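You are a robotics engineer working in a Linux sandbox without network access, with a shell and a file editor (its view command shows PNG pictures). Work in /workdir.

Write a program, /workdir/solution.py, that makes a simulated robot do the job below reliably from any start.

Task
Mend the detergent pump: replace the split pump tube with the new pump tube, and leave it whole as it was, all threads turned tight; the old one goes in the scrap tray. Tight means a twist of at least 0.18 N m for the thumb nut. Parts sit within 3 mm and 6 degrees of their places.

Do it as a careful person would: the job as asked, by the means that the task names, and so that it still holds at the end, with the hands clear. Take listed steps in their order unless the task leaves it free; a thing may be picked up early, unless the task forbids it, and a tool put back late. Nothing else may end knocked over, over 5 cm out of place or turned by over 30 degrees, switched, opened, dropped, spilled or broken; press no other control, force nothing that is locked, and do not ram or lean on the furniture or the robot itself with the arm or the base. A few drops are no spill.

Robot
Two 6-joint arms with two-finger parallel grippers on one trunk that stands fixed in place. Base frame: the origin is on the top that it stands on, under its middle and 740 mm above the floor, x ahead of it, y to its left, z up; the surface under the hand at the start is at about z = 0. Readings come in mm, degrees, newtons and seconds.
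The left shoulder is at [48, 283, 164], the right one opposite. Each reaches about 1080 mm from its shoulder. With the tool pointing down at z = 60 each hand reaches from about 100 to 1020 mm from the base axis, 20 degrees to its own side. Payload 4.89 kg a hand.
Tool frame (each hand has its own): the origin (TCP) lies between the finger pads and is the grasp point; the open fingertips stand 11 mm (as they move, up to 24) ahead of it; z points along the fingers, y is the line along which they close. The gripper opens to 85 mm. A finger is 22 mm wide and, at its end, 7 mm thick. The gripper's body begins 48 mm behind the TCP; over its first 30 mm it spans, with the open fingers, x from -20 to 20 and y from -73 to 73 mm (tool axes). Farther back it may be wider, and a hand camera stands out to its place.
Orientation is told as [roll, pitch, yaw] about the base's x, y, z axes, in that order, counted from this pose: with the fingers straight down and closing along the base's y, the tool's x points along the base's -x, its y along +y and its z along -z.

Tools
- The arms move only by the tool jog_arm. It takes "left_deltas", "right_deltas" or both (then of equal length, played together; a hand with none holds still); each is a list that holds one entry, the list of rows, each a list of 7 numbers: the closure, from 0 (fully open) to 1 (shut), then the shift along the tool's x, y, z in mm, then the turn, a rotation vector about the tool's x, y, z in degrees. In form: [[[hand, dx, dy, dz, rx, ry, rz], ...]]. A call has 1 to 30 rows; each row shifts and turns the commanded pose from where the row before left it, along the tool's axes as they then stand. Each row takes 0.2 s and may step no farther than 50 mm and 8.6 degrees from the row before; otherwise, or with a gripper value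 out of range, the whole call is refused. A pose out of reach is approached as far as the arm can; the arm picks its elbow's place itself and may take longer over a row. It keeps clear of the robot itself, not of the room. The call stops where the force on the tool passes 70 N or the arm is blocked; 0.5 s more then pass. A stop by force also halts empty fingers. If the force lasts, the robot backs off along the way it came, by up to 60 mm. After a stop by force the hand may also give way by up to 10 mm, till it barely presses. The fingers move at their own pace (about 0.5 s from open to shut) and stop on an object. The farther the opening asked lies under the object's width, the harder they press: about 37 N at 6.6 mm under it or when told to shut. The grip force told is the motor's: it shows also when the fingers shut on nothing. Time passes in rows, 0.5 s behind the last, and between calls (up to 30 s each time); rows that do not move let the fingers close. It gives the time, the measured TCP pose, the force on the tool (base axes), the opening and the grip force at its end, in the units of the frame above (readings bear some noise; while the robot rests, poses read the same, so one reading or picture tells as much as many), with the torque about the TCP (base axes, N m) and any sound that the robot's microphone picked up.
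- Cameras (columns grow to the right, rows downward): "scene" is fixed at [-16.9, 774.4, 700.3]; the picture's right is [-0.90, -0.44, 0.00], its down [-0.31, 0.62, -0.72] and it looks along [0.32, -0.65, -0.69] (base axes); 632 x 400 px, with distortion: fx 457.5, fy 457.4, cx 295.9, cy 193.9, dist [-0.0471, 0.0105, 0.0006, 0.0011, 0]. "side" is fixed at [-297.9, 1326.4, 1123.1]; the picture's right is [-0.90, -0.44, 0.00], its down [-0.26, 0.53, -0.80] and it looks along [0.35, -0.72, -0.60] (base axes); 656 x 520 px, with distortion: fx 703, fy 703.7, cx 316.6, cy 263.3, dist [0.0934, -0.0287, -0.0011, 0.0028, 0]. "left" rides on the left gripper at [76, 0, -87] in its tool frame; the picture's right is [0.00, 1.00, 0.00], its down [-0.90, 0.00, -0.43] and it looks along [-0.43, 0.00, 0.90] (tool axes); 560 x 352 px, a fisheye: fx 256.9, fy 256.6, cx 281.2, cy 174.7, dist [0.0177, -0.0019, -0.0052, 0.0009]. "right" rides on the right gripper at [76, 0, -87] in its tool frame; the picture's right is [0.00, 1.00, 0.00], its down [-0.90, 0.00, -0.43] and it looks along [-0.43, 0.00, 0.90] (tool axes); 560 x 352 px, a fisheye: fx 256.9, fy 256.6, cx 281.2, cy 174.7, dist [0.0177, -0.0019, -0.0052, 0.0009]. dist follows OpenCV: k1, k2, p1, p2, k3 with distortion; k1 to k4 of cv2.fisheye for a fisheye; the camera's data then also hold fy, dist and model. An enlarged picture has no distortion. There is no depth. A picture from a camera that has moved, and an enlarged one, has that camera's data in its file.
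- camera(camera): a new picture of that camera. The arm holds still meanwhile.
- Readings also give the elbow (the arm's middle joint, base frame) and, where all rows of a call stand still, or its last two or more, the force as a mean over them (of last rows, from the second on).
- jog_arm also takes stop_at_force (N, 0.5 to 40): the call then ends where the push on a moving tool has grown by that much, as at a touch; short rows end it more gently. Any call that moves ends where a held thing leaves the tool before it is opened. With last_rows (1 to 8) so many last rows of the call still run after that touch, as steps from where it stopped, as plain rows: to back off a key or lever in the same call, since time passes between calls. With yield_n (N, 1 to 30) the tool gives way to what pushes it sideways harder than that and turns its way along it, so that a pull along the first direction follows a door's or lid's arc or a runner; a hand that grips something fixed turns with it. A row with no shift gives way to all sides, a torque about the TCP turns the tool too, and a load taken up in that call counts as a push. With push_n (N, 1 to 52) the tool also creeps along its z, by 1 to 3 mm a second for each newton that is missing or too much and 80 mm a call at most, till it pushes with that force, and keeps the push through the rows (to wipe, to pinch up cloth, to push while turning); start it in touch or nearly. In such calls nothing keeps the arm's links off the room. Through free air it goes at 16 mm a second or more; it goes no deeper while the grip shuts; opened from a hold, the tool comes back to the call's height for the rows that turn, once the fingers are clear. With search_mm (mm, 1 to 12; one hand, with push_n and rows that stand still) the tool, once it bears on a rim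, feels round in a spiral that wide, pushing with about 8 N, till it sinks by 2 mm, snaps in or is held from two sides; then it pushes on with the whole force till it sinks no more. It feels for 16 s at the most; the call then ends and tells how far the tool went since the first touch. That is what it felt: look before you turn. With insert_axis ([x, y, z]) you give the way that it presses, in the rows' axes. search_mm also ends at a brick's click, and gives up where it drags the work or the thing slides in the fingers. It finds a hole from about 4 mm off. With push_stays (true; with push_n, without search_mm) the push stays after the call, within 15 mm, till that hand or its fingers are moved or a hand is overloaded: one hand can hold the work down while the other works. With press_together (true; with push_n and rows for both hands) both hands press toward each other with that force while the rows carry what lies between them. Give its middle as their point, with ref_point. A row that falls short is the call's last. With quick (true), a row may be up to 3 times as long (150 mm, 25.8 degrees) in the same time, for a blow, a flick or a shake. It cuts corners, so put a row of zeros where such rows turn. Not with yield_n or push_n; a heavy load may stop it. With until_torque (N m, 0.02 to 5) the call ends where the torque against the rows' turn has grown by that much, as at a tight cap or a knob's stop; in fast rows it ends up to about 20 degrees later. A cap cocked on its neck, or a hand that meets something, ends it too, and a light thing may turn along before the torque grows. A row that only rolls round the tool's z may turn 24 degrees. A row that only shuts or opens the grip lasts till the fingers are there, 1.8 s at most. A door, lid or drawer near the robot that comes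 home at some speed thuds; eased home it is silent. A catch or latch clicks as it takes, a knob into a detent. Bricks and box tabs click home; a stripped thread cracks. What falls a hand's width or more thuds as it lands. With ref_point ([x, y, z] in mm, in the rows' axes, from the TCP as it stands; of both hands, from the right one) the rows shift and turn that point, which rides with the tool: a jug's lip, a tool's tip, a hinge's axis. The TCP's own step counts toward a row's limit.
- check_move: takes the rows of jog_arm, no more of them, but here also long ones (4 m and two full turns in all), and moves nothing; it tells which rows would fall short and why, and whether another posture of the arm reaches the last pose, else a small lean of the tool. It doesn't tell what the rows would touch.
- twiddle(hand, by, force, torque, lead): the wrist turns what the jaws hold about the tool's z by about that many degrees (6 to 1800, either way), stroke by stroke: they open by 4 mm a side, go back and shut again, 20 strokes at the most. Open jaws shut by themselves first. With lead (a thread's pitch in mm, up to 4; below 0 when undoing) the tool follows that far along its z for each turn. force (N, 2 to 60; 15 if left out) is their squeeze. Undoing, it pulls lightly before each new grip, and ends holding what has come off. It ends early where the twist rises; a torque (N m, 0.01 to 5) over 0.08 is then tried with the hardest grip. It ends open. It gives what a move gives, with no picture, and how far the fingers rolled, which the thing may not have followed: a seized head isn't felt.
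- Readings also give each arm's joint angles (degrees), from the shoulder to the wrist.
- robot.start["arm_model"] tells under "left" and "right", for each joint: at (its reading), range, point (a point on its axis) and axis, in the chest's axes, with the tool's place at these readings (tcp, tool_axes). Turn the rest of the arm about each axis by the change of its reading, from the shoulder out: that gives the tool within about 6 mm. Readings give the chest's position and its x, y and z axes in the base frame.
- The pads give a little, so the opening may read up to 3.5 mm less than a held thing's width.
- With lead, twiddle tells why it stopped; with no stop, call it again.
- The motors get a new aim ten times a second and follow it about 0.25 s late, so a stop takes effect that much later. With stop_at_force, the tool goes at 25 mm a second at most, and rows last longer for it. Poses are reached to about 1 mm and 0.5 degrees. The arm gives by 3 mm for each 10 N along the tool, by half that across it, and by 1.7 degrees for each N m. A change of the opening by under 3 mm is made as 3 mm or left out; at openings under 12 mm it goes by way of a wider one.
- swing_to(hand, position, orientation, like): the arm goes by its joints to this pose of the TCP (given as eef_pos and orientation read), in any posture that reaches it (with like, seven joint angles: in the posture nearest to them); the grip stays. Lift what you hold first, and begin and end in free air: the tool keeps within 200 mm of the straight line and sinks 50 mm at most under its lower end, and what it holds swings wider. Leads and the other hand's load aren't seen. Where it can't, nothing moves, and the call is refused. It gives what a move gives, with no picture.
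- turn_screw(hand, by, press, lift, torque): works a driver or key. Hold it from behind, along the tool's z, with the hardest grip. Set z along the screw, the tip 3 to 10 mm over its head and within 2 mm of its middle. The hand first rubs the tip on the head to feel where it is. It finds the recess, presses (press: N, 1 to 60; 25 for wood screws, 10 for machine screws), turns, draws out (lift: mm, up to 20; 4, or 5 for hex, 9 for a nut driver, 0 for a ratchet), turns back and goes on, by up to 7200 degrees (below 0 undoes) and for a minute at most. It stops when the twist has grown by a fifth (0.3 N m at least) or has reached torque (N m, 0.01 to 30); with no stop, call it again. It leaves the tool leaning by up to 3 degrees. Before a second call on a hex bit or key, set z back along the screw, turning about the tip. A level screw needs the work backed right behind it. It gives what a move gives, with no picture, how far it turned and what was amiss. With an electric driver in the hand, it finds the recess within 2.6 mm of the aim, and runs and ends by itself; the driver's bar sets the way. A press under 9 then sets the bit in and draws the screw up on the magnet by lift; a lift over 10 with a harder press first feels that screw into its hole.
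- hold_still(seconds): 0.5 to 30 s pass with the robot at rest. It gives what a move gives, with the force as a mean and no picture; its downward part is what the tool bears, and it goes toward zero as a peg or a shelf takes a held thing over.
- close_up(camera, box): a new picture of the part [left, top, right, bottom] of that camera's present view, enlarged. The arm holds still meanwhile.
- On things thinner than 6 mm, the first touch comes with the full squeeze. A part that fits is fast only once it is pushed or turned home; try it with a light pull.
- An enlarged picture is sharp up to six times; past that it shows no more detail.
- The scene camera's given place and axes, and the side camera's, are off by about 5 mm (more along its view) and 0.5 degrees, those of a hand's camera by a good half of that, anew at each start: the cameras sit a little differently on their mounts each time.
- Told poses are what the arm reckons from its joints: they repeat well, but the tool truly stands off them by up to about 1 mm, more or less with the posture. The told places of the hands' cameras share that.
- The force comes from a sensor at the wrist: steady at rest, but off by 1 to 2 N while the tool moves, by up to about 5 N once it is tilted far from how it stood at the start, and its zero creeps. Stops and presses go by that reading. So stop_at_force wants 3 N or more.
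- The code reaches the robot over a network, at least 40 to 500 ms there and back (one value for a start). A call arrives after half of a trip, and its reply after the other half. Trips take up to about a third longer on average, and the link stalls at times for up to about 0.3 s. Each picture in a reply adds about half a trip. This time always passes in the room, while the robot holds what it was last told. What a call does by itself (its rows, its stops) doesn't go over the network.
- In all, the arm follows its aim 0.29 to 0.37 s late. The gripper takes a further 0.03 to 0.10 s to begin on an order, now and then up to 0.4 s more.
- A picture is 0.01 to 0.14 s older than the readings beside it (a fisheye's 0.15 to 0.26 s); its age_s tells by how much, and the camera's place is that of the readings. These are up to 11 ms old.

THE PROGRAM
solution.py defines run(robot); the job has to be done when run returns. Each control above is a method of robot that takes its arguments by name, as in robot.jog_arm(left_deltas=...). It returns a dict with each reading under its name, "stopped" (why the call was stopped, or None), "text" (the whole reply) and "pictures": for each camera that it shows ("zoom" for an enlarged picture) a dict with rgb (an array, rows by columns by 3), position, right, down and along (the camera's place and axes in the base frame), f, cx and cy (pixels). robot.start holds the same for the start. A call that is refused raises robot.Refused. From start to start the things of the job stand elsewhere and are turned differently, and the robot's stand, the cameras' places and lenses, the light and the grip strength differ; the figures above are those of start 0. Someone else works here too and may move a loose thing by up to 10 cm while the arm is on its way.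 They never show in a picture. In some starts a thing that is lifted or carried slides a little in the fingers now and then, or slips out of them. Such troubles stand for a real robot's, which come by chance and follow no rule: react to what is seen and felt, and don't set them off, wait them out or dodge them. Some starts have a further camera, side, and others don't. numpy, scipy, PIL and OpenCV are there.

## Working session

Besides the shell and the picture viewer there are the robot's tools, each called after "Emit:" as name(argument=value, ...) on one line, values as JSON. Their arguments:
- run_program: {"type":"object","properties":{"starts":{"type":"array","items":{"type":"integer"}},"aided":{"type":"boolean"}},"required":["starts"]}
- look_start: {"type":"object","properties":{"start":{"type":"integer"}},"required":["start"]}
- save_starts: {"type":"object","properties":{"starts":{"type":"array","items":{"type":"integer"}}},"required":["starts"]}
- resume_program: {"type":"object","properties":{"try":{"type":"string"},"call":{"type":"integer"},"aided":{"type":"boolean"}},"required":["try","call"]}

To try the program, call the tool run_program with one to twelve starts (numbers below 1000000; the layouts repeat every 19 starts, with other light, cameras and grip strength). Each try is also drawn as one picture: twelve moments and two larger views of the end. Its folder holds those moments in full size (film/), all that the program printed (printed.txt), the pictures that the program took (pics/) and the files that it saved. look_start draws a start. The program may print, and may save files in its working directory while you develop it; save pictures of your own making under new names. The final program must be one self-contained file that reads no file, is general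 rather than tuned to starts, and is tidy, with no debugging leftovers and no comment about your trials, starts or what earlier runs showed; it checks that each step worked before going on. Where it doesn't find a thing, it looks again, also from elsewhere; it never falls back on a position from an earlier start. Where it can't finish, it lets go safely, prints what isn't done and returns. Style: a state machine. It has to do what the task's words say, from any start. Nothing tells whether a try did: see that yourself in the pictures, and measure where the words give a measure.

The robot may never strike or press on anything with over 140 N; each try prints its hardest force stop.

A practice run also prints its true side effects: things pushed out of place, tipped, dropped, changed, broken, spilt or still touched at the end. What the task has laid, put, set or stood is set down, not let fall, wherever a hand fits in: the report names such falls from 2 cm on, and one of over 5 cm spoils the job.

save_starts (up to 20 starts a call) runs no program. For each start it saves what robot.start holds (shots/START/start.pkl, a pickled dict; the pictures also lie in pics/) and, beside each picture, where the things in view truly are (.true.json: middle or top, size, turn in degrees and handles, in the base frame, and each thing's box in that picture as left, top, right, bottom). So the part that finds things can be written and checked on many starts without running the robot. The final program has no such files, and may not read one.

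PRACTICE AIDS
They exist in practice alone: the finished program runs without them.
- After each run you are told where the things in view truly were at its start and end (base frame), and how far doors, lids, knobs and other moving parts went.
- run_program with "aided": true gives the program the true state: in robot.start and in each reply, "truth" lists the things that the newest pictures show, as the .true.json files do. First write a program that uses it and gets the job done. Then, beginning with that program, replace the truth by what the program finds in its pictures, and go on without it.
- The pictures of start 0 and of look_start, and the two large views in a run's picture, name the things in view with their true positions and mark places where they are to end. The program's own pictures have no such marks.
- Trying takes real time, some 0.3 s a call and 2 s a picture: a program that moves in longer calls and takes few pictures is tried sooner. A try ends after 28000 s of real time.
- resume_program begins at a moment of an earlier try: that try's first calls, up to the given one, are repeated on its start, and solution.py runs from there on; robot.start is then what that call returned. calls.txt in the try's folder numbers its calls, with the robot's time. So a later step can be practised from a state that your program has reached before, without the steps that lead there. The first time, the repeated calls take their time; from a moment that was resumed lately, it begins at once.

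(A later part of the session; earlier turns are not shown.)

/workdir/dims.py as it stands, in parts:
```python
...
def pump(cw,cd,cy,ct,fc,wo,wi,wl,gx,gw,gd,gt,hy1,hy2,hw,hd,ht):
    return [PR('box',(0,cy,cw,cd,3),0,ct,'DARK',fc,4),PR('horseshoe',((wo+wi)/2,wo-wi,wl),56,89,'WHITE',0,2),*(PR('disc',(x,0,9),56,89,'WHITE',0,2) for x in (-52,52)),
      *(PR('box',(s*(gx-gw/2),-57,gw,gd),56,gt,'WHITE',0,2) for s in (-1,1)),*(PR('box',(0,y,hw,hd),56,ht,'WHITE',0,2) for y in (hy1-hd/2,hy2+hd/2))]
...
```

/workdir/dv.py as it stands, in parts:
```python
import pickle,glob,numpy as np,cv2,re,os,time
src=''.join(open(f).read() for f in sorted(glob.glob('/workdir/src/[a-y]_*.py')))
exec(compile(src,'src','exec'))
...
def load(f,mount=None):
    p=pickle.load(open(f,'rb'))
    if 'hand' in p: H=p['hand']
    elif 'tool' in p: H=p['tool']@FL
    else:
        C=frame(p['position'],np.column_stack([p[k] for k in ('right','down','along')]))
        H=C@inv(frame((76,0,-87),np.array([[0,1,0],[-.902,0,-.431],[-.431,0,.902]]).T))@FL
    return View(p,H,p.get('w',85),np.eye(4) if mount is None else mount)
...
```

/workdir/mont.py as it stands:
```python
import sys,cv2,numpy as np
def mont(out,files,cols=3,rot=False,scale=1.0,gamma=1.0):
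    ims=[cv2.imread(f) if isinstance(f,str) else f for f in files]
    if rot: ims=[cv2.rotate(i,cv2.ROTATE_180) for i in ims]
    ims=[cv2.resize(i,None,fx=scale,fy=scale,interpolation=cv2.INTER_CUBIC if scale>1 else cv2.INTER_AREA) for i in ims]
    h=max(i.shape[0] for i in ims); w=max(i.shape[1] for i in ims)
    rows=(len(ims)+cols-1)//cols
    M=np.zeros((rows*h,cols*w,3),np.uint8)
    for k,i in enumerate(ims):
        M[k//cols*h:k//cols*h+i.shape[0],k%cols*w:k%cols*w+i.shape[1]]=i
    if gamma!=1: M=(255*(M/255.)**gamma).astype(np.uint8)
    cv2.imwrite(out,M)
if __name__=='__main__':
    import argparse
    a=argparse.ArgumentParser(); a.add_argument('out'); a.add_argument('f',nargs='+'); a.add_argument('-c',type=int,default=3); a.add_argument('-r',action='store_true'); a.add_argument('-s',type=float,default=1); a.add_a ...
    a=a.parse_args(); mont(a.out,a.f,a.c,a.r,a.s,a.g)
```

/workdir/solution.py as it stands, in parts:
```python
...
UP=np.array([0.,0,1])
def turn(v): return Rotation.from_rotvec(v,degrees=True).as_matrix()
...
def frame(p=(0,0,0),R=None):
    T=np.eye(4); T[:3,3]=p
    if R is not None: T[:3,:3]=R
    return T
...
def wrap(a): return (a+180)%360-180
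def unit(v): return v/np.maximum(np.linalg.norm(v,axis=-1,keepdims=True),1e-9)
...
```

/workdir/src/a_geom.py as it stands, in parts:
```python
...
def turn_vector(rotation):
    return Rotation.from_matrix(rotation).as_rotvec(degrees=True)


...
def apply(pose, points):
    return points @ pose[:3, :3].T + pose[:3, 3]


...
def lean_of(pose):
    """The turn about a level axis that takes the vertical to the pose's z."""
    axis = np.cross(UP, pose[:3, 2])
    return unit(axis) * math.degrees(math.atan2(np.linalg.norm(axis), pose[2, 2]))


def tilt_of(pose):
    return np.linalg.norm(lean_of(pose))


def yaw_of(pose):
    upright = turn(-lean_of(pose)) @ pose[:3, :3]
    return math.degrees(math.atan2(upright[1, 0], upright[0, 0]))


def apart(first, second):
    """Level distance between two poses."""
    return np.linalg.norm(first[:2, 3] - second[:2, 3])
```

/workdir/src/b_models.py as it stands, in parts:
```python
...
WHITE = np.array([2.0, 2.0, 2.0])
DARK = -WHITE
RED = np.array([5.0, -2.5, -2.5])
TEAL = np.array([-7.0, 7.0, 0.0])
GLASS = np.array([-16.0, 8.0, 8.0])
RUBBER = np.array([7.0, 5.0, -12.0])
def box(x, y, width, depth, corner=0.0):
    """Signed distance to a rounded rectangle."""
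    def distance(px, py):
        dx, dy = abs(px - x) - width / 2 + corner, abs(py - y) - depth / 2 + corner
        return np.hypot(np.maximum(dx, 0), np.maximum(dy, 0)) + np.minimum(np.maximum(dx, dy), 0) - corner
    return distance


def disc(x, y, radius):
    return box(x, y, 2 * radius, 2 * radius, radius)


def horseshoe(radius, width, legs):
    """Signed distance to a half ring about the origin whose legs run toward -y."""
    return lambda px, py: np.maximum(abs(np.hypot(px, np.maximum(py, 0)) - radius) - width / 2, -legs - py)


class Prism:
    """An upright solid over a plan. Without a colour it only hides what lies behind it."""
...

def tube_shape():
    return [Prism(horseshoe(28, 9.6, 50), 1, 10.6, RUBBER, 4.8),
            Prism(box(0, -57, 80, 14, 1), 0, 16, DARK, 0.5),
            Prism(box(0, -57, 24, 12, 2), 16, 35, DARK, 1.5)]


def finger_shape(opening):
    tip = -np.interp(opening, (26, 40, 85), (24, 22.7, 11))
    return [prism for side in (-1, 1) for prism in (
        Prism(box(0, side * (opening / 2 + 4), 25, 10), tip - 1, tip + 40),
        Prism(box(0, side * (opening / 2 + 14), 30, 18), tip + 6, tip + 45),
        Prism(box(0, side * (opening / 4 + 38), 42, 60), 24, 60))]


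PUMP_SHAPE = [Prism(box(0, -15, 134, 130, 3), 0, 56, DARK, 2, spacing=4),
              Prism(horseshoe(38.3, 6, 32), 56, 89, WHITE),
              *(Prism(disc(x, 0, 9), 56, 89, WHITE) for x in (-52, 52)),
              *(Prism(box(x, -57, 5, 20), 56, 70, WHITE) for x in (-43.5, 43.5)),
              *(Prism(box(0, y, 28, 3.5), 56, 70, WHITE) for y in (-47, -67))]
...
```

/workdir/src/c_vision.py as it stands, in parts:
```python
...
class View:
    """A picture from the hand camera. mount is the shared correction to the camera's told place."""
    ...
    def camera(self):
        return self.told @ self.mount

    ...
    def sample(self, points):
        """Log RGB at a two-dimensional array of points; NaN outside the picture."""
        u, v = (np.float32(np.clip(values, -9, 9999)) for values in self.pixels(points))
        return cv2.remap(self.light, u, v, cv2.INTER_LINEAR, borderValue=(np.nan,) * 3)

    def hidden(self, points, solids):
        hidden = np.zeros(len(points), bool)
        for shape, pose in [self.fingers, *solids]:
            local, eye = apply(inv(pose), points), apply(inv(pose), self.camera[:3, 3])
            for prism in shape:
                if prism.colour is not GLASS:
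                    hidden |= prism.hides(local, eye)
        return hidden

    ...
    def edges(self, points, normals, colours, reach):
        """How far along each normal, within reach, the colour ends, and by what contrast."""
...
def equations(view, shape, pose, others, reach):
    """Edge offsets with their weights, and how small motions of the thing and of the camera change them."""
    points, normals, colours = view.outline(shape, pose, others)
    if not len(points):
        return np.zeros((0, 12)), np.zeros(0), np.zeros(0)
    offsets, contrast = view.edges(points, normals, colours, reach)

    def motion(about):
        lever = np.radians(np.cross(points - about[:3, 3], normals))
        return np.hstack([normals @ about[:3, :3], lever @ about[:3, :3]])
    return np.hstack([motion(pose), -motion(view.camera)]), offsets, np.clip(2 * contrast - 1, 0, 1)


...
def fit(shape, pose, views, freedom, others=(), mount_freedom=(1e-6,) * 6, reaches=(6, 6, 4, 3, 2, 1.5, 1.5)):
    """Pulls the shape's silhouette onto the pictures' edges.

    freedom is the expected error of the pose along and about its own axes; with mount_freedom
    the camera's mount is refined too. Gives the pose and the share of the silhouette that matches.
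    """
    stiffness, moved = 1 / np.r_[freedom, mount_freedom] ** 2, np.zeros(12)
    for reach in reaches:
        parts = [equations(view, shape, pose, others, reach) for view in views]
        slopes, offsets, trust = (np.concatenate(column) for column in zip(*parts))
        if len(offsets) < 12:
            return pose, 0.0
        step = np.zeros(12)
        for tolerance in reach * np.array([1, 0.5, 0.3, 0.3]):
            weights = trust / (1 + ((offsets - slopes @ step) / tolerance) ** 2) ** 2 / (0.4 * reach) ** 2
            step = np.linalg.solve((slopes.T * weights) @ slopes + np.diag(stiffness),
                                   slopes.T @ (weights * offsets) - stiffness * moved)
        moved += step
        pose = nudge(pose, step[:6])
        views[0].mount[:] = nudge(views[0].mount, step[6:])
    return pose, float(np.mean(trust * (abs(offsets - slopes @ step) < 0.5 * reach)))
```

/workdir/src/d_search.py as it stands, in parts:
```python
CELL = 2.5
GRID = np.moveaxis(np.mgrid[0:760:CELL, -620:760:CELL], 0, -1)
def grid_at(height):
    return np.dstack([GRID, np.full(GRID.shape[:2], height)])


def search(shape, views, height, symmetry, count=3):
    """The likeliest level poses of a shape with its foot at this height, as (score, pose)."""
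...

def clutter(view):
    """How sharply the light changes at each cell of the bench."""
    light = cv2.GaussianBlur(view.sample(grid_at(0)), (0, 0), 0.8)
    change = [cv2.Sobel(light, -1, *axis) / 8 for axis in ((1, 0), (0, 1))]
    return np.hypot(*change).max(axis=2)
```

View /workdir/v/a.png

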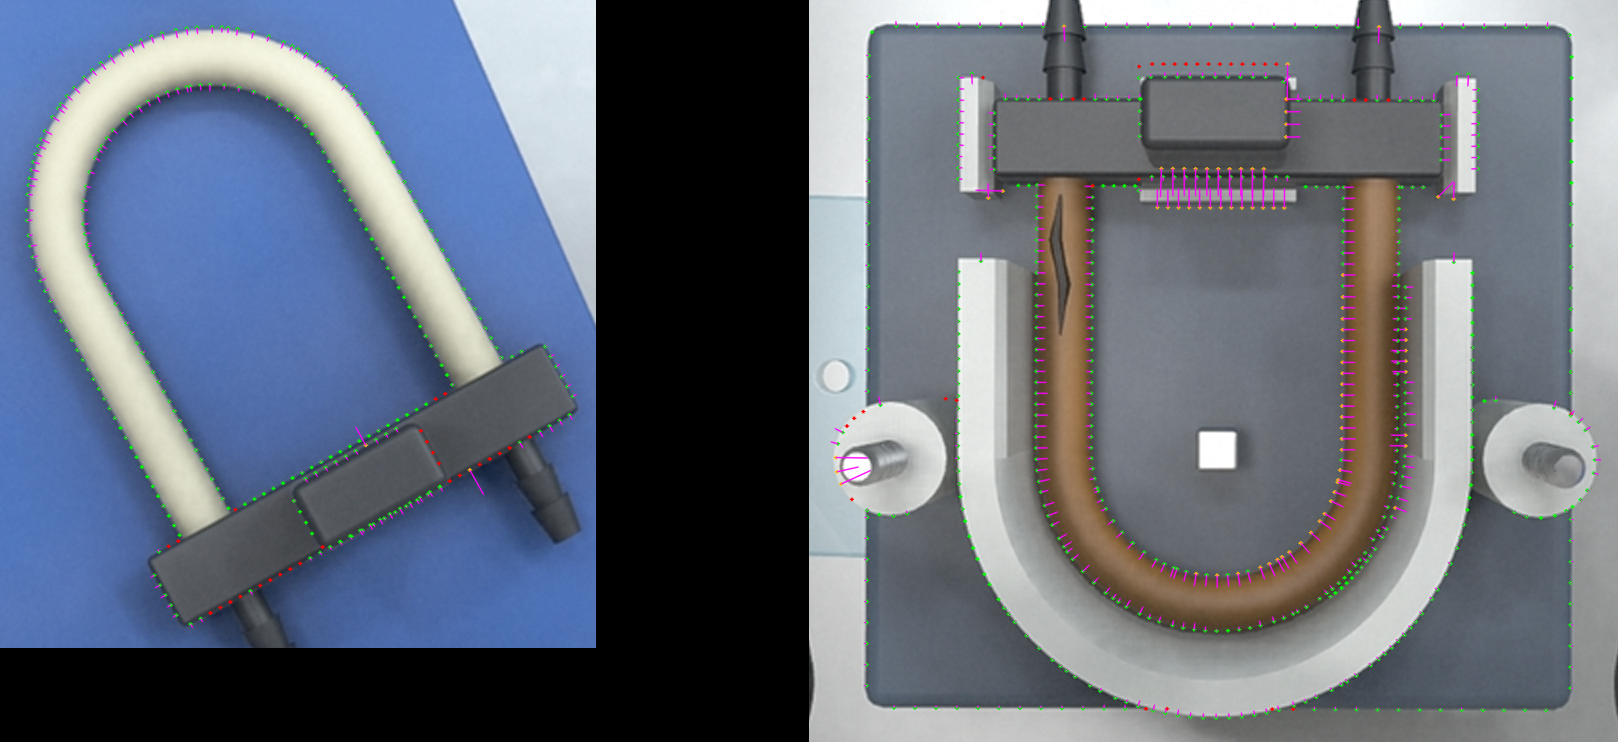

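```bash
cd /workdir && python3 - <<'E'
s=open('src/b_models.py').read()
a=s.index('def tube_shape'); b=s.index('def finger_shape'); s=s[:a]+s[b:]
s=s[:s.index('PUMP_SHAPE =')]+'''PUMP_SHAPE = [Prism(box(0, -15, 134, 130, 3), 0, 56, DARK, 2, spacing=3),
              Prism(horseshoe(37.8, 7, 32), 56, 89, WHITE),
              *(Prism(disc(x, 0, 9), 56, 89, WHITE) for x in (-52, 52)),
              *(Prism(box(x, -56, 4.6, 19), 56, 71, WHITE) for x in (-43, 43))]
TUBE_SHAPE = [Prism(horseshoe(28, 9.4, 56), 2.1, 11.5, RUBBER, 4.7),
              Prism(box(0, -56, 79.6, 14, 1), 0, 14, DARK, 1, spacing=1.5),
              Prism(box(0, -56, 24, 12, 2), 14, 35.5, DARK, 1.5)]
ROTOR_SHAPE = [Prism(box(0, 0, 60, 16, 1.5), 13, 16, RED, 1, spacing=1.5),
               Prism(box(0, 0, 16, 60, 1.5), 13, 16, RED, 1, spacing=1.5),
               Prism(disc(0, 0, 9), 16, 29, RED, 1, spacing=1.5)]
COVER_SHAPE = [Prism(box(0, 0, 127.6, 83.6), 0, 5, GLASS, spacing=3),
               Prism(disc(0, 0, 10), 5, 21, TEAL, 0.8, spacing=1)]
NUT_SHAPE = [Prism(disc(0, 0, 13), 0, 15.5, DARK, 0.5, spacing=1)]
TRAY_SHAPE = [Prism(box(0, 0, 150, 190, 14), 20, 30, RED, spacing=5)]


'''
open('src/b_models.py','w').write(s)
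s=open('src/c_vision.py').read()
s=s.replace('''    offsets, contrast = view.edges(points, normals, colours, reach)
''','''    reach = max(reach, 3 * np.linalg.norm(points[0] - view.camera[:3, 3]) / view.picture["f"])
    offsets, contrast = view.edges(points, normals, colours, reach)
''').replace('''-motion(view.camera)]), offsets, np''','''-motion(view.camera)]) / reach, offsets / reach, np''')
s=s.replace('for tolerance in reach * np.array([1, 0.5, 0.3, 0.3]):','for tolerance in (1, 0.6, 0.4, 0.4):').replace('(0.4 * reach) ** 2','0.4 ** 2').replace('< 0.5 * reach)','< 0.5)')
s=s.replace('def hidden(self, points, solids):','def hidden(self, points, solids, clear=GLASS):').replace('is not GLASS:','is not clear:')
open('src/c_vision.py','w').write(s)
s=open('src/d_search.py').read()
s=s[:s.index('def clutter')]+'''def bare_bench(view, solids):
    """The cells of the bench that the view shows, and those that are grey and without edges."""
    cells = grid_at(0)
    light = cv2.GaussianBlur(view.sample(cells), (0, 0), 0.8)
    change = np.hypot(*(cv2.Sobel(light, -1, *axis) / 8 for axis in ((1, 0), (0, 1)))).max(axis=2)
    shown = np.isfinite(change) & (unit(view.camera[:3, 3] - cells)[..., 2] > 0.7)
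    hidden = np.zeros(shown.shape, np.uint8)
    hidden[shown] = view.hidden(cells[shown], solids, clear=False)
    return shown & (cv2.dilate(hidden, np.ones((9, 9))) == 0), (change < 0.05) & (np.ptp(light, axis=2) < 0.35)


'''
open('src/d_search.py','w').write(s)
E
cat > src/e_hand.py <<'E'
# ---------------------------------------------------------------------- hand

TO_TOOL = np.array([-1.0, 1.0, -1.0])
FULL_OPENING = 85.0


class Mishap(Exception):
    """A step did not work."""


class Hand:
    """One arm. Its pose has the origin at the TCP, z up along the fingers and the camera toward -x."""

    def __init__(self, robot, side):
        self.robot, self.side, self.reading = robot, side, robot.start
        self.model = robot.start["arm_model"][side]
        self.joints = np.add(self.model["point"], robot.start["chest position"])
        self.closure = 0.0
        self.mount = np.eye(4)
        self.sight = View(robot.start["pictures"][side], self.pose, FULL_OPENING, self.mount)

    def read(self, name):
        return self.reading[f"{self.side}_{name}"]

    @property
    def pose(self):
        return frame(self.read("eef_pos"), Rotation.from_euler("xyz", self.read("orientation"), degrees=True).as_matrix())

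    @property
    def opening(self):
        return self.read("grip_width")

    def reach(self, pose):
        """Level distance from the arm's column to the wrist."""
        return np.linalg.norm((apply(pose, 242 * UP) - self.joints[0])[:2])

    def heading(self, pose):
        """The yaw that the hand has there with its wrist in mid range."""
        x, y, _ = apply(pose, 242 * UP) - self.joints[0]
        return math.degrees(math.atan2(y, x) + math.asin(134 / max(134, math.hypot(x, y))))

    def roll(self, pose):
        """About where the wrist's last joint stands at that pose."""
        now = self.pose
        return wrap(self.read("joint angles")[6] + yaw_of(pose) - yaw_of(now) - self.heading(pose) + self.heading(now))

    def rows(self, goals, step, swing=8):
        rows, last = [], self.pose
        for goal in goals:
            origin, lean, yaw = last[:3, 3], lean_of(last), yaw_of(last)
            shift, tip, spin = goal[:3, 3] - origin, lean_of(goal) - lean, yaw_of(goal) - yaw
            spin += 360 * round((self.roll(goal) - self.roll(last) - spin) / 360)
            count = math.ceil(max(np.linalg.norm(shift) / step, (abs(spin) + np.linalg.norm(tip)) / swing, 1))
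            for share in np.arange(1, count + 1) / count:
                aim = frame(origin + share * shift, turn(lean + share * tip) @ turn(UP * (yaw + share * spin)))
                change, last = inv(last) @ aim, aim
                rows.append(np.r_[self.closure, TO_TOOL * change[:3, 3], TO_TOOL * turn_vector(change[:3, :3])].tolist())
        return rows

    def can_reach(self, *goals):
        rows = self.rows(goals, step=150, swing=30)
        return "fall short" not in self.robot.check_move(**{f"{self.side}_deltas": [rows]})["text"]

    def jog(self, rows, **options):
        """Plays the rows and gives the reason if they were stopped."""
        for first in range(0, len(rows), 30):
            self.reading = self.robot.jog_arm(**{f"{self.side}_deltas": [rows[first:first + 30]]}, **options)
            if "out of reach" in self.reading["text"]:
                raise Mishap("the arm does not reach")
            if self.reading["stopped"]:
                break
        return self.reading["stopped"]

    def rest(self, rows=1):
        return [[self.closure, 0, 0, 0, 0, 0, 0]] * rows

    def move(self, *goals, step=35):
        stopped = self.jog(self.rows(goals, step) + self.rest(2))
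        if stopped:
            raise Mishap(stopped)

    def feel(self, goal, force=5, step=2):
        """Moves gently toward the goal till it touches, and gives how far short of it the hand is."""
        self.jog(self.rows([goal], step), stop_at_force=force)
        return (inv(goal) @ self.pose)[2, 3]

    def grip(self, opening):
        self.closure = float(np.clip(1 - opening / FULL_OPENING, 0, 1))
        self.jog(self.rest())

    def twiddle(self, **options):
        self.reading = self.robot.twiddle(hand=self.side, **options)
        self.closure = 1.0 if self.read("grip_force") > 3 else 1 - self.opening / FULL_OPENING
        return self.reading["stopped"] or ""

    def look(self):
        return View(self.robot.camera(camera=self.side)["pictures"][self.side], self.pose, self.opening, self.mount)

    def look_closely(self, points):
        """An enlarged view that takes in these points."""
        pixels = np.column_stack(self.sight.pixels(apply(self.sight.fingers[1] @ inv(self.pose), points)))
        size = np.array(self.sight.light.shape[1::-1])
        half = np.clip(np.ptp(pixels, axis=0).max() / 2, 47, size.min() / 2)
        middle = np.clip((pixels.min(axis=0) + pixels.max(axis=0)) / 2, half, size - half)
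        reply = self.robot.close_up(camera=self.side, box=np.r_[middle - half, middle + half].astype(int).tolist())
        return View(reply["pictures"]["zoom"], self.pose, self.opening, self.mount)


def hand_points(opening):
    """Points on the underside of the fingers, the gripper's body and the camera."""
    half = opening / 2
    corners = [(11, half, -23), (11, half + 8, -23), (14, half + 18, -8), (20, half + 28, 15), (20, 73, 48), (42, 42, 78)]
    return np.array([(x * i, y * j, z) for x, y, z in corners for i in (-1, 0, 1) for j in (-1, 1)]
                    + [(x, y, 68) for x in (-60, -100) for y in (-25, 0, 25)])


E
cat > src/f_job.py <<'E'
# ----------------------------------------------------------------------- job

TRAVEL_HEIGHT = 185
BENCH, TRAY, SEAT = "on the bench", "in the scrap tray", "on the pump"

# Expected errors of a pose along and about its own axes (mm, degrees).
STANDING = (8, 8, 0.01, 0.01, 0.01, 8)
ANYHOW = (8, 8, 4, 5, 5, 8)
SEATED = (1, 1, 1, 1, 1, 3)
HELD = (2, 2, 1, 1.5, 1.5, 3)


class Thing:
    def __init__(self, name, shape, symmetry, match):
        self.name, self.shape, self.symmetry, self.match = name, shape, symmetry, match
        rim = np.vstack([prism.points + prism.fillet * prism.normals for prism in shape])
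        self.middle = (rim.min(axis=0) + rim.max(axis=0)) / 2
        self.radius = np.linalg.norm(rim - self.middle, axis=1).max()
        self.height = max(prism.top for prism in shape)
        self.rim = rim
        self.pose = None

    def bounds(self, pose, margin):
        rim = self.rim + margin * unit(self.rim - self.middle)
        return apply(pose, np.vstack([rim, rim + self.height * UP]))


class Part(Thing):
    """seat is its pose on the pump, entry how far above that it first meets the pump,
    and grasps are (hand pose, width between the fingers, dislike)."""

    def __init__(self, name, shape, symmetry, match, seat, entry, grasps, place=SEAT):
        super().__init__(name, shape, symmetry, match)
        self.seat, self.entry, self.grasps, self.place = seat, entry, grasps, place
        self.threaded = shape is NUT_SHAPE


def tube(name, place):
    grasps = [(at(0, -56, 44.5, yaw), width, dislike) for yaw, width, dislike in
              ((0, 12, 0), (180, 12, 0), (90, 24, 150), (270, 24, 150))]
    return Part(name, TUBE_SHAPE, 360, 0.4, at(z=56), 33, grasps, place)


def nut(name, x):
    grasps = [(at(0, 0, 26, yaw), 26.5, 0) for yaw in range(0, 360, 30)]
    return Part(name, NUT_SHAPE, 1, 0.5, at(x, 0, 94), 11, grasps)


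class Job:
    """A state machine: each state is a method that gives the next one, or None at the end."""

    def __init__(self, robot):
        self.robot = robot
        self.hand = Hand(robot, "left")
        self.pump = Thing("pump", PUMP_SHAPE, 360, 0.45)
        self.tray = Thing("scrap tray", TRAY_SHAPE, 180, 0.4)
        old, new = tube("split tube", SEAT), tube("new tube", None)
        rotor = Part("rotor", ROTOR_SHAPE, 90, 0.5, at(z=58), 19,
                     [(at(0, 0, 41.5, yaw), 18, 0) for yaw in range(0, 360, 45)])
        cover = Part("cover", COVER_SHAPE, 180, 0.4, at(z=89), 16,
                     [(at(0, 0, 30.5, yaw), 20, 0 if yaw % 180 == 90 else 200) for yaw in range(0, 360, 45)])
        nuts = [nut("first thumb nut", 52), nut("second thumb nut", -52)]
        self.new_tube, self.parts = new, [old, new, rotor, cover, *nuts]
        self.steps = [*((part, BENCH) for part in (*nuts, cover, rotor)), (old, TRAY),
                      *((part, SEAT) for part in (new, rotor, cover, *nuts))]
        self.in_hand = None
        self.bare = np.zeros(GRID.shape[:2], bool)
        self.mishaps = 0

    def run(self):
        state = self.prepare
        while state:
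            try:
                state = state()
            except (Mishap, self.robot.Refused) as mishap:
                print(f"{state.__name__}, {self.part.name}: {mishap}")
                self.mishaps += 1
                state = self.recover if self.mishaps < 4 else None

    @property
    def part(self):
        return self.steps[0][0]

    @property
    def destination(self):
        return self.steps[0][1]

    # States

    def prepare(self):
        """Folds the right arm out of the way and raises the left."""
        right = Hand(self.robot, "right")
        elbow = right.joints[3]
        right.move(frame(elbow, turn(-45 * np.array(right.model["axis"][3]))) @ at(*-elbow) @ right.pose)
        x, y, z = self.hand.pose[:3, 3]
        self.hand.move(at(x - 30, y, max(z, 340)), at(400, y, 330))
        return self.get_bearings

    def get_bearings(self):
        """Finds the things and the bare bench, and measures the camera's mount on the pump."""
        views = self.survey([(400, 400), (400, 140), (400, -120)])
        for thing in (self.pump, self.tray, self.new_tube):
            found = self.candidates(thing, views)
            self.note(thing, found[0] if found else None)
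        for view in views:
            self.map_bench(view)
        self.locate(self.pump)
        x, y, _ = apply(self.pump.pose, self.pump.middle)
        views = []
        for yaw, z in ((-100, 190), (100, 190), (0, 160)):
            self.travel(at(x, y, z, self.hand.heading(self.pump.pose) + yaw))
            views.append(self.hand.look_closely(self.pump.bounds(self.pump.pose, 8)))
        pose, match = fit(PUMP_SHAPE, self.pump.pose, views, STANDING, self.solids(self.pump), (3, 3, 5, 0.3, 0.3, 0.3))
        self.note(self.pump, pose)
        return self.find

    def find(self):
        self.hand.grip(FULL_OPENING)
        self.locate(self.pump if self.part.place == SEAT else self.part)
        return self.take

    def take(self):
        part, hand = self.part, self.hand
        goal, width = self.choose_grasp()
        hand.closure = 1 - (width + 16) / FULL_OPENING
        self.travel(at(z=35) @ goal)
        hand.move(at(z=22) @ goal)
        if hand.feel(goal, force=6, step=4) > 5:
            raise Mishap("the fingers met something")
        hand.grip(0)
        if abs(hand.opening - width) > 3.5:
            raise Mishap("it is not between the fingers")
        self.in_hand = inv(hand.pose) @ part.pose
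        self.in_hand[1, 3] -= (inv(hand.pose) @ goal)[1, 3]
        return self.unscrew if part.threaded and part.place == SEAT else self.lift

    def unscrew(self):
        for _ in range(8):
            if "come off" in self.hand.twiddle(by=-1800, lead=-1, force=20, torque=0.6):
                self.hand.grip(0)
                return self.lift
        raise Mishap("it does not come off its stud")

    def lift(self):
        part, hand = self.part, self.hand
        part.place = None
        if hand.feel(at(z=part.entry + 4) @ hand.pose, force=8, step=5) < -4:
            self.check_hold()
            raise Mishap("it does not come free")
        self.check_hold()
        if self.destination == BENCH or tilt_of(self.in_hand) > 15:
            return self.set_aside
        return self.discard if self.destination == TRAY else self.insert

    def set_aside(self):
        goal = self.choose_spot()
        self.travel(at(z=TRAVEL_HEIGHT - 40 - goal[2, 3]) @ goal)
        self.map_bench(self.hand.look())
        spot = goal @ self.in_hand
        self.measure_hold()
        self.set_down(spot)
        self.part.place = BENCH
        return self.advance if self.destination == BENCH else self.find

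    def discard(self):
        part = self.part
        self.locate(self.tray)
        self.measure_hold()
        spots = [self.tray.pose @ at(z=4, yaw=yaw) @ at(*-part.middle) for yaw in (0, 180)]
        self.set_down(min(spots, key=lambda spot: abs(self.hand.roll(spot @ inv(self.in_hand)))))
        part.place = TRAY
        self.locate(part)
        return self.advance

    def insert(self):
        part, hand = self.part, self.hand
        self.locate(self.pump)
        self.measure_hold()
        seat = self.pump.pose @ part.seat
        if part.threaded:
            seat = at(*seat[:3, 3], hand.heading(seat) + yaw_of(self.in_hand))
        goal = seat @ inv(self.in_hand)
        self.travel(at(z=part.entry + 14) @ goal)
        hand.move(at(z=part.entry + 4) @ goal, step=4)
        home = 6 if part.threaded else 0
        hand.feel(at(z=home - 3) @ goal)
        self.check_hold()
        if hand.pose[2, 3] - goal[2, 3] > home + 2.5:
            hand.jog(hand.rest(5), push_n=8, search_mm=4)
            hand.feel(at(z=goal[2, 3] + home - 3 - hand.pose[2, 3]) @ hand.pose)
        if hand.pose[2, 3] - goal[2, 3] > home + 2.5:
            raise Mishap("it does not go home")
        self.release()
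        part.place = SEAT
        return self.tighten if part.threaded else self.check_seat

    def tighten(self):
        hand = self.hand
        self.locate(self.pump)
        goal = at(*self.part.pose[:3, 3], hand.heading(self.part.pose)) @ at(z=26 + 6.5)
        self.travel(at(z=22) @ goal)
        hand.feel(goal, step=4)
        for _ in range(6):
            if hand.twiddle(by=1800, lead=1, force=20, torque=0.3):
                break
        hand.move(at(z=30) @ hand.pose)
        return self.check_seat

    def check_seat(self):
        part = self.part
        self.hand.grip(FULL_OPENING)
        views = self.locate(self.pump)
        pose, match = fit(part.shape, part.pose, views, SEATED, self.solids(part), reaches=(3, 2, 1.5, 1.5))
        return self.advance

    def advance(self):
        self.steps.pop(0)
        self.mishaps = 0
        return self.find if self.steps else None

    def recover(self):
        hand = self.hand
        if self.in_hand is not None and hand.opening > 6:
            hand.feel(at(z=30) @ hand.pose, force=10, step=5)
            return self.set_aside
        if self.in_hand is not None:
            self.part.pose, self.part.place, self.in_hand = None, None, None
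        hand.grip(hand.opening + 10)
        hand.feel(at(z=30) @ hand.pose, force=10, step=5)
        return self.find

    # Seeing

    def things(self, but=None):
        if self.in_hand is not None:
            self.part.pose = self.hand.pose @ self.in_hand
        return [thing for thing in (self.pump, self.tray, *self.parts) if thing.pose is not None and thing is not but]

    def solids(self, but=None):
        return [(thing.shape, thing.pose) for thing in self.things(but) if thing is not self.tray]

    def note(self, thing, pose):
        thing.pose = pose
        if thing is self.pump and pose is not None:
            for part in self.parts:
                if part.place == SEAT:
                    part.pose = pose @ part.seat

    def survey(self, places):
        views = []
        for x, y in places:
            self.travel(at(x, y, 320, pitch=22))
            views.append(self.hand.look())
        return views

    def map_bench(self, view):
        shown, bare = bare_bench(view, self.solids())
        self.bare[shown] = bare[shown]

    def candidates(self, thing, views):
        found = []
        for _, guess in search(thing.shape, views, 0, thing.symmetry):
            pose, match = fit(thing.shape, guess, views, STANDING, self.solids(thing), reaches=(10, 10, 7, 7))
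            found.append((match, pose))
        return [pose for match, pose in sorted(found, key=lambda pair: -pair[0]) if match > 0.3]

    def viewpoint(self, thing, pose, turned=0):
        x, y, z = apply(pose, thing.middle + thing.height * UP)
        above = at(x, y, max(z + 45 + 0.7 * thing.radius, TRAVEL_HEIGHT - 30))
        if self.hand.reach(above) < 250:
            x, y, _ = above[:3, 3] - self.hand.joints[0]
            return above @ at(yaw=math.degrees(math.atan2(y, x))) @ at(45, turned, pitch=22)
        return above @ at(yaw=self.hand.heading(above) + turned) @ at(0.3 * thing.radius)

    def inspect(self, thing, guess, freedom):
        views = []
        for turned in (0,) if freedom is STANDING else (-35, 35):
            self.travel(self.viewpoint(thing, guess, turned))
            views.append(self.hand.look_closely(thing.bounds(guess, 12)))
        pose, match = fit(thing.shape, guess, views, freedom, self.solids(thing))
        if match < thing.match:
            return None
        self.note(thing, pose)
        return views

    def locate(self, thing):
        freedom = ANYHOW if isinstance(thing, Part) else STANDING
        if thing.pose is not None:
            views = self.inspect(thing, thing.pose, STANDING if getattr(thing, "place", None) else freedom)
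            if views:
                return views
        for guess in self.candidates(thing, self.survey([(400, 400), (400, 140), (400, -120)]))[:1]:
            views = guess[0, 3] < 450 and self.inspect(thing, guess, freedom)
            if views:
                return views
        raise Mishap(f"the {thing.name} is not to be seen")

    def check_hold(self):
        if self.hand.opening < 6:
            raise Mishap("it slipped out of the fingers")

    def measure_hold(self):
        part, hand = self.part, self.hand
        self.check_hold()
        guess = hand.pose @ self.in_hand
        pose, match = fit(part.shape, guess, [hand.look_closely(part.bounds(guess, 8))], HELD)
        if match > 0.35:
            self.in_hand = inv(hand.pose) @ pose

    # Moving

    def route(self, start, goal):
        if apart(start, goal) < 3 and abs(wrap(yaw_of(start) - yaw_of(goal))) < 5:
            return [goal]
        height = TRAVEL_HEIGHT - (30 if self.in_hand is None else 0)
        return [at(z=height - pose[2, 3]) @ pose for pose in (start, goal) if pose[2, 3] < height - 5] + [goal]

    def travel(self, goal):
        self.hand.move(*self.route(self.hand.pose, goal))

    def clearance(self, goal, opening):
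        """How near the hand comes to other things on its way down to the goal."""
        points = apply(goal, hand_points(opening))
        gaps = []
        for thing in self.things(but=self.part):
            x, y, z = apply(inv(thing.pose), points).T
            gaps += [np.maximum(prism.plan(x, y), z - prism.top).min() for prism in thing.shape]
        return min(gaps)

    def choose_grasp(self):
        part, hand = self.part, self.hand
        options = []
        for grasp, width, dislike in part.grasps:
            for lean in (0, 33):
                held = grasp @ at(z=-15, pitch=lean) @ at(z=15)
                goal = part.pose @ held
                rolls = [abs(hand.roll(goal))]
                if self.destination == SEAT and not part.threaded and not lean:
                    rolls.append(abs(hand.roll(self.pump.pose @ part.seat @ held)))
                crowding = max(0, 6 - self.clearance(goal, width + 16))
                if max(rolls) < 160:
                    options.append((max(rolls) + (500 if lean else dislike) + 100 * crowding, goal, width))
        for _, goal, width in sorted(options, key=lambda option: option[0]):
            if hand.reach(goal) > 255 and hand.can_reach(*self.route(hand.pose, at(z=-5) @ goal)):
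                return goal, width
        raise Mishap("no grasp is in reach")

    def choose_spot(self):
        part, hand = self.part, self.hand
        free = np.uint8(self.bare)
        for thing in self.things(but=part):
            outline = (thing.bounds(thing.pose, 30 if thing is self.pump else 0)[:, :2] - GRID[0, 0]) / CELL
            cv2.fillConvexPoly(free, cv2.convexHull(np.int32(outline[:, ::-1])), 0)
        room = cv2.distanceTransform(free, cv2.DIST_L2, 5) * CELL - max(part.radius + 3, 42)
        reach = np.linalg.norm(GRID - hand.joints[0, :2], axis=2)
        cost = np.linalg.norm(GRID - self.pump.pose[:2, 3], axis=2) - 4 * np.minimum(room, 10)
        cost[(room < 0) | (reach < 290 + np.linalg.norm(part.middle)) | (GRID[..., 0] > 420) | (GRID[..., 0] < 120)] = np.inf
        while np.isfinite(cost.min()):
            x, y = GRID[np.unravel_index(cost.argmin(), cost.shape)]
            goals = [at(x, y, 0, yaw) @ at(*-part.middle) @ inv(self.in_hand) for yaw in range(0, 360, 15)]
            goal = min(goals, key=lambda goal: abs(hand.roll(goal)) + 20 * max(0, 20 - self.clearance(goal, 45)))
            if self.clearance(goal, 45) > 8 and hand.can_reach(*self.route(hand.pose, at(z=-8) @ goal)):
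                return goal
            cost[np.linalg.norm(GRID - (x, y), axis=2) < 30] = np.inf
        raise Mishap("there is no room on the bench")

    def set_down(self, spot):
        goal = spot @ inv(self.in_hand)
        self.travel(at(z=20) @ goal)
        short = self.hand.feel(at(z=-8) @ goal, force=4)
        self.check_hold()
        if short > 14:
            raise Mishap("something lies under it")
        self.release()
        self.part.pose = at(*self.part.pose[:2, 3], spot[2, 3], yaw_of(self.part.pose))

    def release(self):
        hand = self.hand
        self.part.pose, self.in_hand = hand.pose @ self.in_hand, None
        hand.grip(hand.opening + 14)
        hand.move(at(z=30) @ hand.pose, step=15)


def run(robot):
    Job(robot).run()
E
cat > hooks.py <<'E'


# ---- development hooks
import pickle as _pk, builtins as _b, time as _t
_S={'n':0,'truth':None,'job':None}
np.set_printoptions(precision=1,suppress=True,linewidth=200)
def _log(*a):
    with open('log.txt','a') as f: _b.print(*a,file=f)
def print(*a): _log('PRINT',*a); _b.print(*a)
def _sp(P): return None if P is None else np.r_[P[:3,3],yaw_of(P),lean_of(P)[:2]]
_NAMES={id(PUMP_SHAPE):'pump body',id(TUBE_SHAPE):'tube',id(ROTOR_SHAPE):'pump rotor',id(COVER_SHAPE):'pump cover',id(NUT_SHAPE):'thumb nut',id(TRAY_SHAPE):'scrap tray'}
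def _tp(t):
    dy={'pump body':15,'new pump tube':23.5,'split pump tube':23.5}.get(t['name'],0)
    return at(*t['centre'],t['yaw'])@at(0,dy,-t['size'][2]/2)
class _Spy:
    def __init__(s,r): s._r=r; s.start=r.start; s.Refused=r.Refused
    def __getattr__(s,name):
        def call(**kw):
            _S['n']+=1
            r=getattr(s._r,name)(**kw)
            if r.get('truth'): _S['truth']=r['truth']
            o={k:v for k,v in kw.items() if 'deltas' not in k}
            if 'left_eef_pos' in r:
                x={k:v for k,v in r.items() if not k.startswith(('left_','right_','chest','text','pictures','time','stopped','truth','left joints','right joints'))}
                _log('  #%d'%_S['n'],name,o or '','t',r['time'],r['left_eef_pos'],r['left_orientation'],'F',r['left_wrist_force'],'M',r['left_moment'],'w',r['left_grip_width'],r['left_grip_force'],'J6',r['left_joint angles'][6],'STOP '+r['stopped'] if r['stopped'] else '',x or '')
            elif name=='check_move':
                if 'short' in r['text']: _log('  #%d'%_S['n'],r['text'][:150])
            else:
                j=_S['job']; p=dict(list(r['pictures'].values())[0])
                if name=='close_up' and 'truth' in s.start:
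                    _S['n']+=1; _S['truth']=s._r.check_move(left_deltas=[[[j.hand.closure,0,0,0,0,0,0]]]).get('truth')
                p.update(hand=j.hand.pose,w=j.hand.opening,truth=_S['truth'],mount=j.hand.mount.copy(),in_hand=j.in_hand,poses={t.name:t.pose for t in j.things()},part=j.steps[0][0].name if j.steps else None)
                p['rgb']=cv2.imencode('.png',p['rgb'])[1]
                list(r['pictures'].values())[0]['n']=_S['n']
                _pk.dump(p,open('p%03d.pkl'%_S['n'],'wb')); _log('  #%d'%_S['n'],name,o)
            return r
        return call
_fit=fit
def fit(shape,pose,views,freedom,*a,**k):
    P,q=_fit(shape,pose,views,freedom,*a,**k)
    nm=_NAMES.get(id(shape),'?'); ts=[t for t in _S['truth'] or [] if nm in t['name']]; e=''
    if ts:
        t=min(ts,key=lambda t:np.linalg.norm((_tp(t)-P)[:3,3])); e='ERR %s tilt %s'%(np.r_[(P-_tp(t))[:3,3],wrap(yaw_of(P)-t['yaw'])],t['tilt'])
    kind=[n for n,v in globals().items() if v is freedom]
    _log(' FIT',nm,kind[0] if kind else '',[v.picture.get('n') for v in views],'q %.2f'%q,_sp(P),'moved',_sp(inv(pose)@P),e)
    return P,q
def _wrap(name):
    f=getattr(Job,name)
    def g(self):
        _log('STATE',name,self.steps[0][0].name if self.steps else '','real %.0f'%(_t.time()-_S['t0'])); return f(self)
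    g.__name__=name; setattr(Job,name,g)
for _n in STATES: _wrap(_n)
def run(robot):
    _S['t0']=_t.time(); _S['job']=Job(_Spy(robot))
    try: _S['job'].run()
    except Exception:
        import traceback; _log(traceback.format_exc()); raise
    _log('END mount',_S['job'].hand.mount[:3,3])
E
cat > build.py <<'E'
import glob,sys,re
s=''.join(open(f).read() for f in sorted(glob.glob('/workdir/src/[a-y]_*.py')))
if 'final' not in sys.argv:
    st=re.findall(r'    def (\w+)\(self\):',s[s.index('# States'):s.index('# Seeing')])
    s+=open('/workdir/hooks.py').read().replace('STATES',repr(st))
    for f in sys.argv[1:]: s+='\n'+open(f).read()
compile(s,'s','exec'); open('/workdir/solution.py','w').write(s); print(len(s.splitlines()),'lines')
E
python3 - <<'E'
s=open('/workdir/dv.py').read()
s=s.replace("    if 'hand' in p: H=p['hand']","    if p['rgb'].ndim<3: p['rgb']=cv2.imdecode(p['rgb'],1)\n    if mount is None: mount=p.get('mount')\n    if 'hand' in p: H=p['hand']")
open('/workdir/dv.py','w').write(s)
E
python3 build.py; df -h /workdir | tail -1
cat > t4.py <<'E'
from dv import *
class R:
    Refused=KeyError
    def check_move(s,**k): return {'text':''}
ims=[]
for s in (0,1,2,4,5,9,10,12,18):
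    r=R(); r.start=pickle.load(open(f'shots/{s}/start.pkl','rb')); j=Job(r)
    vs=[load(f'runs/007_start{s}/sv{i}.pkl') for i in range(3)]
    for t in (j.pump,j.tray,j.new_tube):
        print(s,t.name,[round(fit(t.shape,g,vs,STANDING,j.solids(t),reaches=(10,10,7,7))[1],2) for _,g in search(t.shape,vs,0,t.symmetry)],end=' ')
        j.note(t,j.candidates(t,vs)[0])
    print()
    for v in vs: j.map_bench(v)
    im=np.nan_to_num(np.exp(vs[1].sample(grid_at(0)))-25).clip(0,255).astype(np.uint8)[:,:,::-1].copy(); im[~j.bare]//=2
    while j.steps[0][0] is not j.parts[2] or j.destination==BENCH:
        p=j.part
        if j.destination!=TRAY:
            j.in_hand=inv(p.grasps[0][0]); g=j.choose_spot(); p.pose=g@j.in_hand; j.in_hand=None
            o=(p.bounds(p.pose,0)[:,:2]-GRID[0,0])/CELL; cv2.polylines(im,[cv2.convexHull(np.int32(o[:,::-1]))],True,(0,160,0),2)
        j.steps.pop(0)
    ims.append(im)
mont('v/a.png',ims,3)
E
python3 t4.py
```

```text
846 lines
/dev/vda        252G  1.7G   80G   3% /
0 pump [0.55, 0.4, 0.33] 0 scrap tray [0.9, 0.42, 0.44] 0 new tube [0.54, 0.22, 0.0] 
1 pump [0.66, 0.51, 0.21] 1 scrap tray [0.92, 0.45, 0.46] 1 new tube [0.66, 0.4, 0.29] 
2 pump [0.71, 0.57, 0.32] 2 scrap tray [0.81, 0.35, 0.33] 2 new tube [0.71, 0.34, 0.5] 
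4 pump [0.65, 0.48, 0.22] 4 scrap tray [0.83, 0.46, 0.48] 4 new tube [0.75, 0.45, 0.28] 
5 pump [0.7, 0.35, 0.23] 5 scrap tray [0.75, 0.53, 0.54] 5 new tube [0.71, 0.86, 0.6] 
9 pump [0.62, 0.47, 0.35] 9 scrap tray [0.9, 0.44, 0.43] 9 new tube [0.64, 0.22, 0.28] 
10 pump [0.71, 0.27, 0.24] 10 scrap tray [0.63, 0.33, 0.38] 10 new tube [0.42, 0.39, 0.83] 
12 pump [0.74, 0.29, 0.53] 12 scrap tray [0.74, 0.45, 0.46] 12 new tube [0.78, 0.53, 0.3] 
18 pump [0.71, 0.54, 0.29] 18 scrap tray [0.9, 0.4, 0.48] 18 new tube [0.47, 1.0, 0.34] 
```

View /workdir/v/a.png

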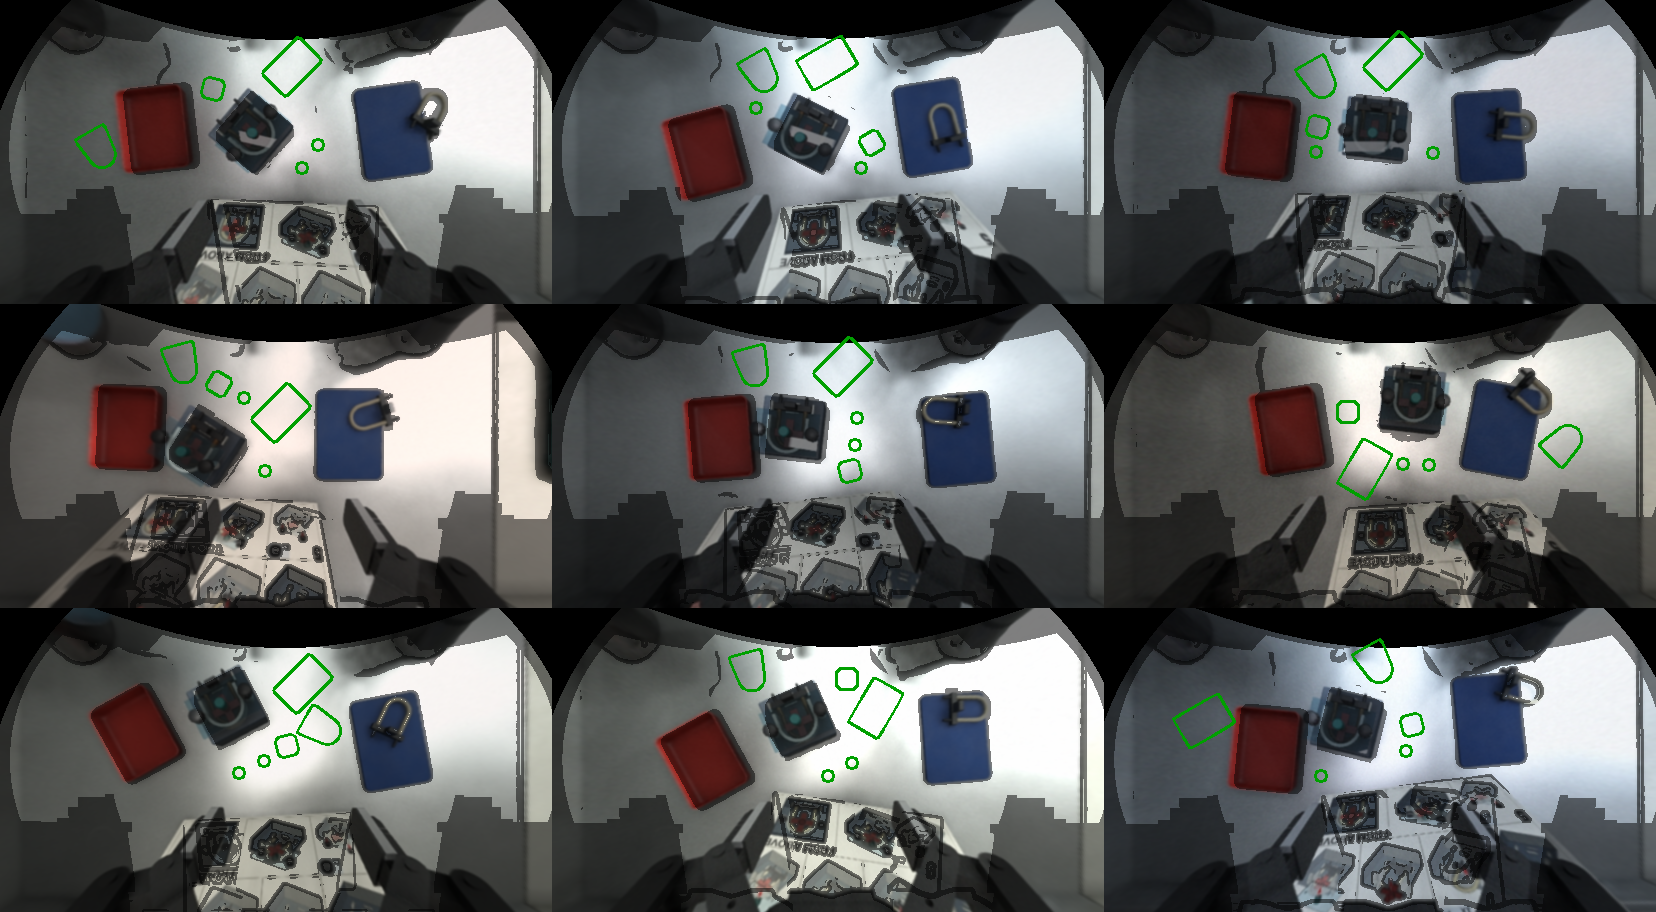

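```bash
cd /workdir && cat > ed.py <<'E'
def sub(f,*pairs):
    f='/workdir/'+f; s=open(f).read()
    for a,b in zip(pairs[::2],pairs[1::2]):
        assert s.count(a)==1,(s.count(a),a)
        s=s.replace(a,b)
    open(f,'w').write(s)
E
python3 - <<'E'
from ed import sub
sub('src/c_vision.py',"    return pose, float(np.mean(trust * (abs(offsets - slopes @ step) < 0.5)))",
"    enough = 0.4 * sum(len(prism.points) for prism in shape)\n    return pose, np.sum(trust * (abs(offsets - slopes @ step) < 0.5)) / max(len(offsets), enough)")
sub('src/f_job.py',"sorted(found, key=lambda pair: -pair[0]) if","found if",
"- 4 * np.minimum(room, 10)","- 4 * np.minimum(room, 10) + 300 * (reach > 720)",
"(GRID[..., 0] > 420)","(GRID[..., 0] > 435 - part.radius)")
E
python3 build.py
```

```text
847 lines
```

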